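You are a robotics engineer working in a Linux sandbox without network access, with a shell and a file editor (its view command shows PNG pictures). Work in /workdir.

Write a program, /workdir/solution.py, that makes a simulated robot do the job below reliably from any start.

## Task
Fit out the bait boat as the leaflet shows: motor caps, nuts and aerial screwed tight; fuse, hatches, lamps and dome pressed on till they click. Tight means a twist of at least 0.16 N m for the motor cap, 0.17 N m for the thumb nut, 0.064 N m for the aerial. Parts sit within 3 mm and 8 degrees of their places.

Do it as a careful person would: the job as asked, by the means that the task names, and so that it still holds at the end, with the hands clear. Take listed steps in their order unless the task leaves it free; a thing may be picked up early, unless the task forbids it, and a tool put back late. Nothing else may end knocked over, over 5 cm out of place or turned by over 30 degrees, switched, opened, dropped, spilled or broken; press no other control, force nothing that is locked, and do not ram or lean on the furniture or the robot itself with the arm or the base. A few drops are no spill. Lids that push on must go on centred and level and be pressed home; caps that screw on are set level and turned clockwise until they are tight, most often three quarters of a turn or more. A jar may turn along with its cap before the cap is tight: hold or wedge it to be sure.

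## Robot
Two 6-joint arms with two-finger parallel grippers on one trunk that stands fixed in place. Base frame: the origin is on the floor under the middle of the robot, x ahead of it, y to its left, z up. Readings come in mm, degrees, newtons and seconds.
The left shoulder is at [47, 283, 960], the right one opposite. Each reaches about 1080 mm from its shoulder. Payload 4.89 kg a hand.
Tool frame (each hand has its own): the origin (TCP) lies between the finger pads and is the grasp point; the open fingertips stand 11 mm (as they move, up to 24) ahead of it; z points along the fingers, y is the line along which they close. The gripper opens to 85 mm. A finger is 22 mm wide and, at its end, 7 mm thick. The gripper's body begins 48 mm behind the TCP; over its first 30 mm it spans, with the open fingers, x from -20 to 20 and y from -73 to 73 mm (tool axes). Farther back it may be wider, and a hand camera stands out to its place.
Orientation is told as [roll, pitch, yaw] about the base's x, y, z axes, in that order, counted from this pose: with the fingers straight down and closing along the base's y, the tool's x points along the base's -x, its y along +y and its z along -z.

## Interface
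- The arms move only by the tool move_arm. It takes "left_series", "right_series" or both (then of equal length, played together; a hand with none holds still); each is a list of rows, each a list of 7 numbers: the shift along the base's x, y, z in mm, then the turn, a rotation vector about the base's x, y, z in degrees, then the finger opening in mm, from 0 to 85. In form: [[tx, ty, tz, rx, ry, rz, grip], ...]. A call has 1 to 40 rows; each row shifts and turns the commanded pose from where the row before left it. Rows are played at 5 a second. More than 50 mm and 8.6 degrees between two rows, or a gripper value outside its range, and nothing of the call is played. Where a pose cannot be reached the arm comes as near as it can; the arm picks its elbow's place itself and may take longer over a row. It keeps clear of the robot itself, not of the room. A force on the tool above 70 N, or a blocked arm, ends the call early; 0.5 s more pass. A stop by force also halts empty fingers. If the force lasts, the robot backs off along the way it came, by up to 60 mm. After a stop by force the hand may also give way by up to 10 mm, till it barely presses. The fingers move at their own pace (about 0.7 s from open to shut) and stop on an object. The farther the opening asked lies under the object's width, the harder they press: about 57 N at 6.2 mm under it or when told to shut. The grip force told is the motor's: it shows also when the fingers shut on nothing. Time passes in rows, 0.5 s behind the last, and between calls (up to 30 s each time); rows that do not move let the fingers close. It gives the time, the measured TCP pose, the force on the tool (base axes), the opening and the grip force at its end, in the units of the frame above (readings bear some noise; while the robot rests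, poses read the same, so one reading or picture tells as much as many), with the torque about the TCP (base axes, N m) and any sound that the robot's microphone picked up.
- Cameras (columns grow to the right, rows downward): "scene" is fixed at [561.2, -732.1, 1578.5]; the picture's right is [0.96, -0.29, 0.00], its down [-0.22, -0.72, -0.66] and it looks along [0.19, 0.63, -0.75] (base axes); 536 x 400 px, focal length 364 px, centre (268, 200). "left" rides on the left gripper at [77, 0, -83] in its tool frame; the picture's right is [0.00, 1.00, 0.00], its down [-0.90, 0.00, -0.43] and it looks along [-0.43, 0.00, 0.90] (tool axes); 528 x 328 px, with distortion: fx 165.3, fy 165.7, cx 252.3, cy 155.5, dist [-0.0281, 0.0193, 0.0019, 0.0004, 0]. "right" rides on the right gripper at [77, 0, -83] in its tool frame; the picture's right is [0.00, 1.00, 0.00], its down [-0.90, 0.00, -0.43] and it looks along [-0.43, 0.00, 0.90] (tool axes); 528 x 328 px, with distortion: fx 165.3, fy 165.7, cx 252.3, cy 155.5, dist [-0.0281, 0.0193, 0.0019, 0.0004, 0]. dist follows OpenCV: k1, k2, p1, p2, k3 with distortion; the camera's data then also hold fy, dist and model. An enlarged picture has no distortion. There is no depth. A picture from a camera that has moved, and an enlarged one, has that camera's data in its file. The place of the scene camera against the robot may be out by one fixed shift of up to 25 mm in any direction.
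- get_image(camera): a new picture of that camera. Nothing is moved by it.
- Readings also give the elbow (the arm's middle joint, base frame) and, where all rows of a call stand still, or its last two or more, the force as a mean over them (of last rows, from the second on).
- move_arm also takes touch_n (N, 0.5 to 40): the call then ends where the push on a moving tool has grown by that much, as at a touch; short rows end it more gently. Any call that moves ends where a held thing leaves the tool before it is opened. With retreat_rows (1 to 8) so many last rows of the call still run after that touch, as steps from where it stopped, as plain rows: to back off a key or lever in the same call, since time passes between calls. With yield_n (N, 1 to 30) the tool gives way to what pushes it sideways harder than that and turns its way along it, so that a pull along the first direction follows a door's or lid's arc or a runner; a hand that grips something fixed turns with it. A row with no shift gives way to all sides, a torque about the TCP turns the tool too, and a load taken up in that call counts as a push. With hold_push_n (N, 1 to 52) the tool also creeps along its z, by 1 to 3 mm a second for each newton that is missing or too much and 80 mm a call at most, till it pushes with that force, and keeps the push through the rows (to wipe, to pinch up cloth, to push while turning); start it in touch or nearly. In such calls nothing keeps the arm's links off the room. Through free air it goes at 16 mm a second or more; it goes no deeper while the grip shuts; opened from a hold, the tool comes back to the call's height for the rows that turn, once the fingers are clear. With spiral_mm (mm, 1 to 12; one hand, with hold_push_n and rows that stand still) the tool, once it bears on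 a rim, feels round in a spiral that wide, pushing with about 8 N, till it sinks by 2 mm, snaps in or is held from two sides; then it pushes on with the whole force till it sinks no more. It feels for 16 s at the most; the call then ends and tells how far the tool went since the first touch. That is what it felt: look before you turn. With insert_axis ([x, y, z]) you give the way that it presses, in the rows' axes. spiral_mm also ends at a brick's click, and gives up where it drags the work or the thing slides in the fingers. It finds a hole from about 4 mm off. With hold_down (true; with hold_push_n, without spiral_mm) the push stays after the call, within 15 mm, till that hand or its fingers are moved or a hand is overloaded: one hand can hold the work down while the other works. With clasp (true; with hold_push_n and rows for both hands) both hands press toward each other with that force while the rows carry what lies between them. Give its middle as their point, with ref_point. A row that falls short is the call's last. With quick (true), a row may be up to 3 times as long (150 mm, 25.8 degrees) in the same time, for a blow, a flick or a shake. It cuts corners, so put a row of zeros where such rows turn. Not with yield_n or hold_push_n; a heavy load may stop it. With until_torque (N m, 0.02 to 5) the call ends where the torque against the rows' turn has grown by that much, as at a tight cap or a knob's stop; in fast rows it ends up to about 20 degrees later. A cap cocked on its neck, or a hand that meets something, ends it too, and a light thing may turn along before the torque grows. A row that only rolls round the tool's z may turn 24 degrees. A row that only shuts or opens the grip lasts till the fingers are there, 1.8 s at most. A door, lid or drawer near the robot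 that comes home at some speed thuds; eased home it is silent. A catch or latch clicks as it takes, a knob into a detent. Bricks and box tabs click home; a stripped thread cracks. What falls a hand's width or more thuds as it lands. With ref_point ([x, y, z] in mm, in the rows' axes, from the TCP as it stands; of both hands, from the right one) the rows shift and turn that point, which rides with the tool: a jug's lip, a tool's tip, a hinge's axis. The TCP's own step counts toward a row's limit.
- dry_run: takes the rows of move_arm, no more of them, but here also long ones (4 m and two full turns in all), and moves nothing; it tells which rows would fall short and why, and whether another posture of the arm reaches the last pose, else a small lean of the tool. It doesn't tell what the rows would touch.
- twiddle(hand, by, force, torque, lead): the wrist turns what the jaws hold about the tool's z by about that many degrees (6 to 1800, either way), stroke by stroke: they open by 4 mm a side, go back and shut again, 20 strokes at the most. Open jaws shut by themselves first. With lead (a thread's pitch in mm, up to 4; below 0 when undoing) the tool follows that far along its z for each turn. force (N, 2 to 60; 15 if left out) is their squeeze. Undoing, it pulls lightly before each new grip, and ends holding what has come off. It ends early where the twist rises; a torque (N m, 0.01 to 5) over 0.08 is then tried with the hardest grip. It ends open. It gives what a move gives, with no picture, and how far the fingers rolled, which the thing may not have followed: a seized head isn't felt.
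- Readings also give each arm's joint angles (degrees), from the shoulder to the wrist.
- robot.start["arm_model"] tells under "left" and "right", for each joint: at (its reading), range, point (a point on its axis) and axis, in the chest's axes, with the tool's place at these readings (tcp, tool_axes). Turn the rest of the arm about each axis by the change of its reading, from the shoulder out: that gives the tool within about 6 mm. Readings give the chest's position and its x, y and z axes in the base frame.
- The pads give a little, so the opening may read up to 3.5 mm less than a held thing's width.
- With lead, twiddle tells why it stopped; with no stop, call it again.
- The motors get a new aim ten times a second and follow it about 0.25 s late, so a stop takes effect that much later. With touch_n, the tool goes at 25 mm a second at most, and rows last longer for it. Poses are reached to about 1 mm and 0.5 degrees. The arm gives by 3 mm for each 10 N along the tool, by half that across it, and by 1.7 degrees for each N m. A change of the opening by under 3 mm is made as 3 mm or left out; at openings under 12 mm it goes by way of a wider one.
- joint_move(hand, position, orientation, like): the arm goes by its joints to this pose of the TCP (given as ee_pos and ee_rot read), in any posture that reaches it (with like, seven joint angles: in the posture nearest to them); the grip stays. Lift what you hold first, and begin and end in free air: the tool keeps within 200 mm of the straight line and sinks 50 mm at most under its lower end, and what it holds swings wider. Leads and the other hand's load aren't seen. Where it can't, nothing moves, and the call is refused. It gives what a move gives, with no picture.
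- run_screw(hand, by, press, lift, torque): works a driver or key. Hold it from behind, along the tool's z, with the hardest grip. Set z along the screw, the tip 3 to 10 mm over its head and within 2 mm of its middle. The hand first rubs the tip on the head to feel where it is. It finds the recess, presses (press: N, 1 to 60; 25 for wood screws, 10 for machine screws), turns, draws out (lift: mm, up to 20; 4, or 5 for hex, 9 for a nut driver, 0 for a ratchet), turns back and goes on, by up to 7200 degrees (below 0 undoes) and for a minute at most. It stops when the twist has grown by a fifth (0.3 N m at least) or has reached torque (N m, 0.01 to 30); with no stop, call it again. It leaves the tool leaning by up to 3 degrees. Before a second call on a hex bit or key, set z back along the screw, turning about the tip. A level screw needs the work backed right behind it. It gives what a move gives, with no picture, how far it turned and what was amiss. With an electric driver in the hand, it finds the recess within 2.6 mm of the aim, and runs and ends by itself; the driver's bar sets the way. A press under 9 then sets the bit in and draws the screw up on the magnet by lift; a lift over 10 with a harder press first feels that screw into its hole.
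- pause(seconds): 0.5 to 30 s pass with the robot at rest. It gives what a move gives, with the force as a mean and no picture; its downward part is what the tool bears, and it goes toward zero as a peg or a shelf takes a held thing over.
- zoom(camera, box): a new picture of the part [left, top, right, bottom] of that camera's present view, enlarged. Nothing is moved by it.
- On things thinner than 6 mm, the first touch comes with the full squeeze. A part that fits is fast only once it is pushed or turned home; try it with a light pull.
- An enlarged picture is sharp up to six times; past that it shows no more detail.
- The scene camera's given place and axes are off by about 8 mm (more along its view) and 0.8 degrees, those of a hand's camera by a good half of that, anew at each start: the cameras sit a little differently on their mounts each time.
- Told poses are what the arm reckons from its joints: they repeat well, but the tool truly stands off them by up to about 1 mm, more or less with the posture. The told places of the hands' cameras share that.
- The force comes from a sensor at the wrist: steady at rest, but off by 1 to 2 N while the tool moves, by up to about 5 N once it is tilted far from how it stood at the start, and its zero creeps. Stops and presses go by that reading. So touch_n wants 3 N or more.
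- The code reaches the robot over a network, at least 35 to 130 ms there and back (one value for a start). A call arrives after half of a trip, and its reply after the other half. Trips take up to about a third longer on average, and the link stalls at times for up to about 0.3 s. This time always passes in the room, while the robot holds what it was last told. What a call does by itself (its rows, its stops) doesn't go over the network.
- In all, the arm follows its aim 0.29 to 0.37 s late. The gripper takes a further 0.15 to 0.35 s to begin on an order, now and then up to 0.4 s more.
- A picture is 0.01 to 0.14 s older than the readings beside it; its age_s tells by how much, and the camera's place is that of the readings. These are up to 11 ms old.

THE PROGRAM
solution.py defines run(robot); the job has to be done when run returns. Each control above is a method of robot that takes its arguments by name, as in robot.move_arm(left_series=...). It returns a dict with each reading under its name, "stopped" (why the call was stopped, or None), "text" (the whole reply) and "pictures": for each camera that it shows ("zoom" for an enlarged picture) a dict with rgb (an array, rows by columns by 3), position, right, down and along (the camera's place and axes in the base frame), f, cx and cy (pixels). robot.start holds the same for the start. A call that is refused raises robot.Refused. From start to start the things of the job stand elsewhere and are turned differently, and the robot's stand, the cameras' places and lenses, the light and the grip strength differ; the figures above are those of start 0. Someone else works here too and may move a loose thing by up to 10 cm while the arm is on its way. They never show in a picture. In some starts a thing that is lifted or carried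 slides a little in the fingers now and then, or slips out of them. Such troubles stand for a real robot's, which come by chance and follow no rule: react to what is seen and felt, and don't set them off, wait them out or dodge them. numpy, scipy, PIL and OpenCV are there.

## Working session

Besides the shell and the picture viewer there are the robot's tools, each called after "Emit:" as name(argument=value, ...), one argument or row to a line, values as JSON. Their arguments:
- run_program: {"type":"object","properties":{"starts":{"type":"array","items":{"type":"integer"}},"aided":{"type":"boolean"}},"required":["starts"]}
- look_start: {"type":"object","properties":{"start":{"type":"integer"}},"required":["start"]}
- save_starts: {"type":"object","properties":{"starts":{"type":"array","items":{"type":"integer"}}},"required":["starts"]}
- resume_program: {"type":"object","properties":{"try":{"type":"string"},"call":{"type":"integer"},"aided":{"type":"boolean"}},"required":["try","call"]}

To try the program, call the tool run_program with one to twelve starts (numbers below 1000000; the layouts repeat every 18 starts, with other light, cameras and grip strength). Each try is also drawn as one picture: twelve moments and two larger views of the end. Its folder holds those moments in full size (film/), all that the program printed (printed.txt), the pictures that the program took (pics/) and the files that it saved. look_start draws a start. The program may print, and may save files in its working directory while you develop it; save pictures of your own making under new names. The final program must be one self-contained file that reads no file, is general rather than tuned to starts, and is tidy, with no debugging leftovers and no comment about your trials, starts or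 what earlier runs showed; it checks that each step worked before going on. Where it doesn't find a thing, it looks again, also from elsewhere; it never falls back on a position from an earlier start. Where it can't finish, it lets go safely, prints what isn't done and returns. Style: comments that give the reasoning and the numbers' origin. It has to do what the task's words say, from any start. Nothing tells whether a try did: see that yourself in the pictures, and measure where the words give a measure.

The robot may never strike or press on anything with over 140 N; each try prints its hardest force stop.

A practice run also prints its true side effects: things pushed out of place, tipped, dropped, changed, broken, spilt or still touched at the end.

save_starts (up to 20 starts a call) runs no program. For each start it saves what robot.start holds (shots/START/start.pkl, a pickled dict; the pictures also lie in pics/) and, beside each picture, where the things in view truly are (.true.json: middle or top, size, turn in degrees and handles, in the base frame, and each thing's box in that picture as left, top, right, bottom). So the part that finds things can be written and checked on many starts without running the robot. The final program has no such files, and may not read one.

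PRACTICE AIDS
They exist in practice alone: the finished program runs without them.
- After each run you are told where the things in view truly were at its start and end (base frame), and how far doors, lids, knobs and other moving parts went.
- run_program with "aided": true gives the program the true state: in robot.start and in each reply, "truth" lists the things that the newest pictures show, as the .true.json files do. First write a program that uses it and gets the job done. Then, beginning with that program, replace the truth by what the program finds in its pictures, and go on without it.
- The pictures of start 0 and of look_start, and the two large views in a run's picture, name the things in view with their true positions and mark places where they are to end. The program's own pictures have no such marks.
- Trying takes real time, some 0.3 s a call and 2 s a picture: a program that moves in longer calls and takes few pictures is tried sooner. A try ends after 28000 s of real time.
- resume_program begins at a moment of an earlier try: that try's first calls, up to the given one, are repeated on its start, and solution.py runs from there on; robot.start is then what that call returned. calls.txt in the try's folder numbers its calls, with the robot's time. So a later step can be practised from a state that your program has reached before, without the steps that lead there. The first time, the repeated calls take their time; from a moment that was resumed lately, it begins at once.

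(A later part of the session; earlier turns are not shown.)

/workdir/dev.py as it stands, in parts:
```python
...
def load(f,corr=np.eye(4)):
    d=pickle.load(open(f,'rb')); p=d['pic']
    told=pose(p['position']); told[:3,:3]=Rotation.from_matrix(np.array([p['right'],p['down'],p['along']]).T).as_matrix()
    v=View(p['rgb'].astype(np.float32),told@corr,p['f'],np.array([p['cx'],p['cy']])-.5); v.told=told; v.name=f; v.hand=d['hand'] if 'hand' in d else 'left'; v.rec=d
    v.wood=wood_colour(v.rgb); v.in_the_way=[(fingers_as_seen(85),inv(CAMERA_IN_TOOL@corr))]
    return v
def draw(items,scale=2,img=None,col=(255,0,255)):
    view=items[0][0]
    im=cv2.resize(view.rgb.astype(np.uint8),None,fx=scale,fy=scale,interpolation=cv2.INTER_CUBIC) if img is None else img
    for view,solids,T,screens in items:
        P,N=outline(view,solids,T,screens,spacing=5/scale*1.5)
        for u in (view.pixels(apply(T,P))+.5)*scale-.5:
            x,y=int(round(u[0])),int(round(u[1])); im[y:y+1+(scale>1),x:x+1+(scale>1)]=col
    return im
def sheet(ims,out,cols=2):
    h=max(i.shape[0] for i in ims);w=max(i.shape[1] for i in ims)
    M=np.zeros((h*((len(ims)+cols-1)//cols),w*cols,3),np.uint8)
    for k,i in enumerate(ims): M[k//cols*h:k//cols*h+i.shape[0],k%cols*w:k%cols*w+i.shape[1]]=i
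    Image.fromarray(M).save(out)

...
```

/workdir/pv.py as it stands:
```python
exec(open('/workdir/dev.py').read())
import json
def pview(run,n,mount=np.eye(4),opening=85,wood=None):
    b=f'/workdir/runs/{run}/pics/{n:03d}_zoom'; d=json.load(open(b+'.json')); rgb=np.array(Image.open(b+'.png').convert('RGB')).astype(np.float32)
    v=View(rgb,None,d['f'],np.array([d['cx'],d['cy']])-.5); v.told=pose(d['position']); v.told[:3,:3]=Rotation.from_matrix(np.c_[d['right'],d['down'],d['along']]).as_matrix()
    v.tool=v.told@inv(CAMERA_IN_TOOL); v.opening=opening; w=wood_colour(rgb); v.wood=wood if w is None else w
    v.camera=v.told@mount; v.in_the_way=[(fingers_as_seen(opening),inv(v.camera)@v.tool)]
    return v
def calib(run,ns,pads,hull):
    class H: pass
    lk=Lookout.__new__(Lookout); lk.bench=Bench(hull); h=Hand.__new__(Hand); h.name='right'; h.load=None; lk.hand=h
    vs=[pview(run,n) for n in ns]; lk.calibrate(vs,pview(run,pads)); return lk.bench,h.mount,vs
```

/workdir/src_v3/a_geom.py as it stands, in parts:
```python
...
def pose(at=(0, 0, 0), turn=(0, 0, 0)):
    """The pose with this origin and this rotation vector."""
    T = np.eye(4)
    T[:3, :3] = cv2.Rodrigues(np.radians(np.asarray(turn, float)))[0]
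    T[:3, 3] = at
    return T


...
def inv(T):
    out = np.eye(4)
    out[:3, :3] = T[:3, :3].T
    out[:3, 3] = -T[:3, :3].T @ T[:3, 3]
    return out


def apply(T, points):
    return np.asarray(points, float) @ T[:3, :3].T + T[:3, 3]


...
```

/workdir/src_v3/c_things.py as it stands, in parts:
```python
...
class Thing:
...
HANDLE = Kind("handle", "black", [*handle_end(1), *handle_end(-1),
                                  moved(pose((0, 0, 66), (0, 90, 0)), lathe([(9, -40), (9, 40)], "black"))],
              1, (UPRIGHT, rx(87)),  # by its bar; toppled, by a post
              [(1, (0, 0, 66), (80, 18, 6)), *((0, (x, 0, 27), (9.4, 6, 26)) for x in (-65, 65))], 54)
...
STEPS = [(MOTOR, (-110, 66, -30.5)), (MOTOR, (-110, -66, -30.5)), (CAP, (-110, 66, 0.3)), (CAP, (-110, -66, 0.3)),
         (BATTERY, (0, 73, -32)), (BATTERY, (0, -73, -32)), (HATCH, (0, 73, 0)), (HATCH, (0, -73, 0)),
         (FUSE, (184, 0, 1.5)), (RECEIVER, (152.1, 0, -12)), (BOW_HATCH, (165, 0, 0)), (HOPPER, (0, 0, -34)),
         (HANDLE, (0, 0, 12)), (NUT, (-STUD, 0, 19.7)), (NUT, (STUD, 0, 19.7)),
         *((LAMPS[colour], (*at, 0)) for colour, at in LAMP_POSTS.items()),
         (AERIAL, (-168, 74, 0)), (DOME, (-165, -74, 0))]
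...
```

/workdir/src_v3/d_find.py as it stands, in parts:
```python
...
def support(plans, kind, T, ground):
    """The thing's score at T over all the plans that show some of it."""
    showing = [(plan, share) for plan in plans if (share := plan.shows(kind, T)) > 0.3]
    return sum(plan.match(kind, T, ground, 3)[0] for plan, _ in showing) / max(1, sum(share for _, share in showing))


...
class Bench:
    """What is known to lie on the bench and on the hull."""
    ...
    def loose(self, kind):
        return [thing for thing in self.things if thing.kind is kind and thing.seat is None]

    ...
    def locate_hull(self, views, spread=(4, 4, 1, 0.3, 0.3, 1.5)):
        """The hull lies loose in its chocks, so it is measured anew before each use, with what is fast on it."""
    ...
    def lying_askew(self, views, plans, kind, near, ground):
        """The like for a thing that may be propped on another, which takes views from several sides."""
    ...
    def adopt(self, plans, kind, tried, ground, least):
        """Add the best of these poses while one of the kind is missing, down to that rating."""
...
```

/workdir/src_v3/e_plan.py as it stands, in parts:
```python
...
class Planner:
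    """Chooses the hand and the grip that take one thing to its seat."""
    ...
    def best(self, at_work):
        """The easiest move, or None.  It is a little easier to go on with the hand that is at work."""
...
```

```bash
cd /workdir && cat > t77.py <<'EOF'
exec(open('/workdir/pv.py').read())
import time
run='026_start27010'
hull,level,mount=pickle.load(open('c27010.pkl','rb'))
def mk():
    b=Bench(hull.copy()); b.level=level
    for kind,at in STEPS[:12]:
        t=Thing(kind,hull@pose(at)); t.seat=pose(at); t.fast=True; b.things.append(t)
    return b
wood=pview(run,493).wood
b=mk(); views=[pview(run,n,mount,wood=wood) for n in (493,495,497,502)]
print(b.locate_hull(views), b.hull.pose[:3,3])
plans=b.plans(views,b.level); kind=HANDLE
ask=b.lying_askew(views,plans,kind,np.array([704,146,757.]),'wood')
for T,sh in ask: print('  askew',round(sh,2),round(support(plans,kind,T,'wood'),2),apply(T,kind.middle).round(),T[2,:3].round(2))
b.adopt(plans,kind,ask,'wood',0.2)
print(b.loose(kind))
T=max(ask,key=lambda p:p[1])[0]
sheet([draw([(v,kind.solids,inv(v.camera)@T,())],1) for v in views],'v/a.png',2)
pickle.dump(T,open('h27010.pkl','wb'))
if not b.loose(kind): b.things.append(Thing(kind,T))
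b.extent=np.array([(600,-450),(600,550),(1050,550),(1050,-450.)])
t=time.time()
m=Planner(b,b.loose(kind)[0],pose(STEPS[12][1])).best('left'); print(m,time.time()-t)
EOF
time python3 t77.py
```

```text
hull [816.31  75.73 834.71] [-0.04  0.82  0.01  0.16 -0.14 -0.42] 0.9
True [816.31  75.73 834.71]
  askew 0.42 0.36 [718. 150. 777.] [ 0.36 -0.84 -0.4 ]
  askew 0.31 -0.09 [719. 150. 780.] [0.33 0.79 0.52]
  askew 0.42 0.31 [694. 154. 804.] [ 0.18 -0.11  0.98]
  askew 0.35 -0.22 [694. 154. 806.] [-0.   -0.05 -1.  ]
  askew 0.4 0.38 [701. 150. 791.] [-0.06  0.13  0.99]
  askew 0.32 -0.21 [702. 151. 791.] [ 0.05 -0.06 -1.  ]
  askew 0.4 0.4 [703. 150. 787.] [-0.01  0.05  1.  ]
  askew 0.35 -0.19 [703. 150. 789.] [ 0.06 -0.01 -1.  ]
[]
Move(cost=np.float64(18.285901677191195), hand='left', bite=Bite(tool=array([[ -0.94,  -0.02,  -0.34,   0.54],
       [ -0.21,   0.83,   0.52, -12.46],
       [  0.27,   0.56,  -0.78,  84.17],
       [  0.  ,   0.  ,   0.  ,   1.  ]]), width=np.float64(18.0), cost=np.float64(9.629496882877735)), pick=array([[ -0.37,   0.85,   0.39, 685.59],
       [  0.92,   0.28,   0.27, 160.26],
       [  0.12,   0.45,  -0.88, 851.34],
       [  0.  ,   0.  ,   0.  ,   1.  ]]), target=array([[  0.2 ,   0.98,   0.08, 648.43],
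       [ -0.96,   0.18,   0.2 ,  68.37],
       [  0.18,  -0.11,   0.98, 764.36],
       [  0.  ,   0.  ,   0.  ,   1.  ]]), to_seat=False) 6.34600043296814
real	0m34.989s
user	0m37.071s
sys	0m0.437s
```

```bash
cd /workdir && for r in runs/02[2-6]_*; do echo "$r first $(stat -c %y $(ls -tr $r/pics/* | head -1) | cut -c12-19) last $(stat -c %y $r/printed.txt | cut -c12-19) calls $(wc -l < $r/calls.txt) $(tail -1 $r/calls.txt | cut -c1-40)"; done; nproc; cat devhooks_handle.py | head -60; cat build.py
```

```text
runs/022_start1801 first 00:00:00 last 13:06:44 calls 124 124 291.9 s move_arm
runs/022_start38 first 00:00:00 last 13:06:16 calls 124 124 287.1 s move_arm
runs/022_start45 first 00:00:00 last 13:04:17 calls 110 110 255.5 s move_arm
runs/022_start5412 first 00:00:00 last 13:04:33 calls 117 117 262.2 s move_arm
runs/023_start10805 first 00:00:00 last 15:11:03 calls 649 649 1606.1 s move_arm
runs/023_start12613 first 00:00:00 last 15:05:12 calls 616 616 1553.5 s move_arm
runs/023_start14415 first 00:00:00 last 14:59:39 calls 633 633 1498.3 s move_arm
runs/023_start9004 first 00:00:00 last 14:59:33 calls 582 582 1446.1 s move_arm
runs/024_start16207 first 00:00:00 last 17:04:38 calls 608 608 1490.6 s move_arm
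runs/024_start18014 first 00:00:00 last 17:10:07 calls 668 668 1584.6 s move_arm
runs/024_start19816 first 00:00:00 last 16:57:54 calls 589 589 1390.4 s move_arm
runs/024_start21600 first 00:00:00 last 17:32:30 calls 825 825 1965.4 s move_arm
runs/025_start1801 first 00:00:00 last 18:05:51 calls 111 111 296.6 s move_arm
runs/025_start21600 first 00:00:00 last 18:06:33 calls 125 125 308.8 s move_arm
runs/025_start38 first 00:00:00 last 18:06:31 calls 114 114 301.8 s move_arm
runs/025_start45 first 00:00:00 last 18:04:18 calls 106 106 276.6 s move_arm
runs/026_start23412 first 00:00:00 last 20:10:01 calls 608 608 1488.6 s move_arm
runs/026_start25206 first 00:00:00 last 20:09:14 calls 631 631 1524.4 s move_arm
runs/026_start27010 first 00:00:00 last 20:55:07 calls 674 674 2607.8 s move_arm
runs/026_start28811 first 00:00:00 last 20:13:49 calls 638 638 1558.6 s move_arm
2
import pickle as _pickle, time as _time
np.set_printoptions(precision=2, suppress=True, linewidth=250)
_clock = [0.0, 0]
def dev_clock(reply):
    _clock[0] = reply.get("time", _clock[0])
def note(*a):
    with open("log.txt", "a") as f:
        print(f"{_clock[0]:6.1f}", *a, file=f)
def keep(hand, view):
    _clock[1] += 1
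    png = cv2.imencode(".png", view.rgb.astype(np.uint8)[..., ::-1])[1].tobytes()
    bench = _fitter[0].bench if _fitter else None
    _pickle.dump(dict(png=png, f=view.f, centre=view.centre, told=view.told, tool=view.tool, opening=view.opening, wood=view.wood,
                      hand=hand.name, mount=hand.mount, load=hand.load and hand.load.name, held=hand.held, truth=hand.truth,
                      level=bench.level, extent=bench.extent, things=[(t.kind.name, t.pose, t.seat, t is _fitter[0].carried) for t in bench.things]),
                 open(f"v{_clock[1]:03d}.pkl", "wb"))
    note(f"   [v{_clock[1]:03d}]")
_fitter = []
BLIND = []
def dev_steps(robot, steps):
    import inspect
    _fitter.append(inspect.currentframe().f_back.f_locals["fitter"])
    key = round(robot.start["left_ee_pos"][0], 1)
    note("key", key)
    if key in BLIND:
        plain = Bench.has_moved
        Bench.has_moved = lambda *a: note("verdict", plain(*a))
    pick = SUBSETS.get(key, SUBSETS.get(None))
    class Jump(list):
        def pop(self, _):
            done = order.pop(0)
            if order and order[0] == done == 12:
                for t in _fitter[0].bench.things:
                    if t.kind is HANDLE: t.seat = None
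                _pending[:] = [True]
            self[:] = steps[order[0]:] if order else []
    if pick is None:
        return steps
    order = list(pick)
    return Jump(steps[order[0]:])


_pending = [True]
ERRORS = [[(0, 3, 0), (0, -4.5, 0), (2.6, 0, 0), (0, 0, 3)], [(0, -3, 0), (0, 5.5, 0), (0, 0, -3.5), (1.2, 2.5, 0)]]
_errors = []
_plain_look = Fitter.look_at_load
def _look(self, target):
    views = _plain_look(self, target)
    hand = self.hand
    if RAMP and hand.load is HANDLE and _pending and self.bench.is_aboard(target[:3, 3]):
        _pending.clear()
        if not _errors:
            _errors.extend(ERRORS[int(hand.robot.start["left_ee_pos"][0] * 10) % 2])
        dx, far, near = _errors.pop(0)
        s = np.sign(hand.held[0, 0])  # the near end (camera side) is at handle x = s * STUD
        ya, yb = (near, far) if s > 0 else (far, near)  # at +STUD, -STUD
        hand.held = hand.held @ pose((dx, (ya + yb) / 2, 0), (0, 0, np.degrees((ya - yb) / (2 * STUD))))
        note("INJECTED", dx, far, near)
    return views
Fitter.look_at_load = _look
"""python3 build.py final | dev [subsets-dict]"""
import glob,sys
src=''.join(open(f).read() for f in sorted(glob.glob('/workdir/src/*.py')))
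if sys.argv[1]=='final':
    src=''.join(l for l in src.splitlines(True) if not l.rstrip().endswith('#D'))
else:
    src+='\n\nSUBSETS = '+(sys.argv[2] if len(sys.argv)>2 else '{}')+'\nRAMP = '+(sys.argv[3] if len(sys.argv)>3 else 'False')+'\n'+open('/workdir/devhooks.py').read()
compile(src,'solution.py','exec')
open('/workdir/solution.py','w').write(src)
print(len(src.splitlines()),'lines')
```

View /workdir/v/a.png

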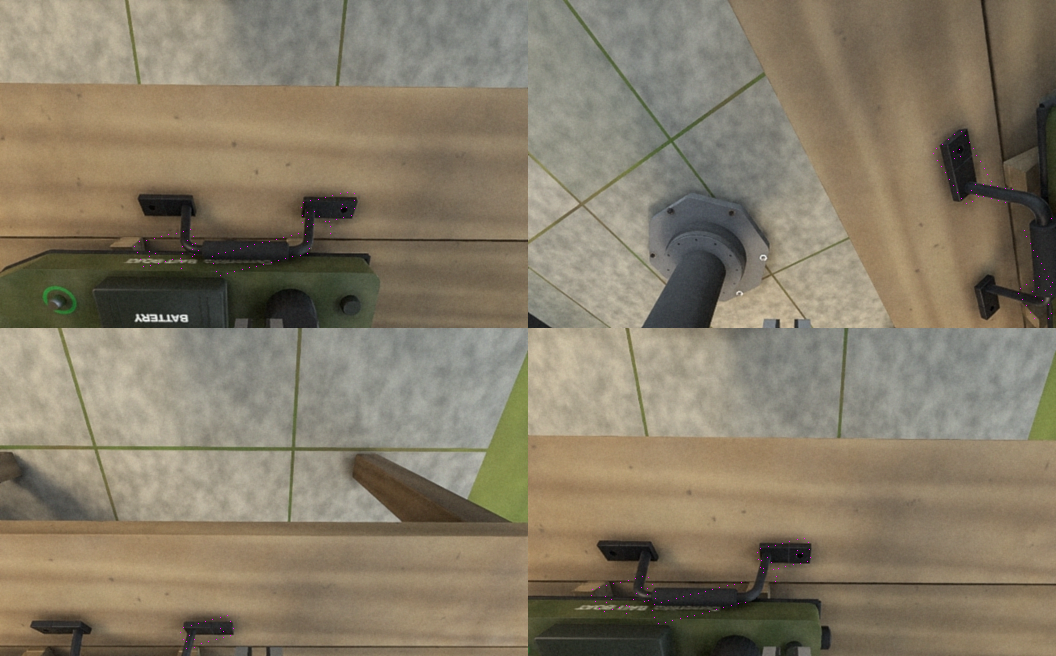

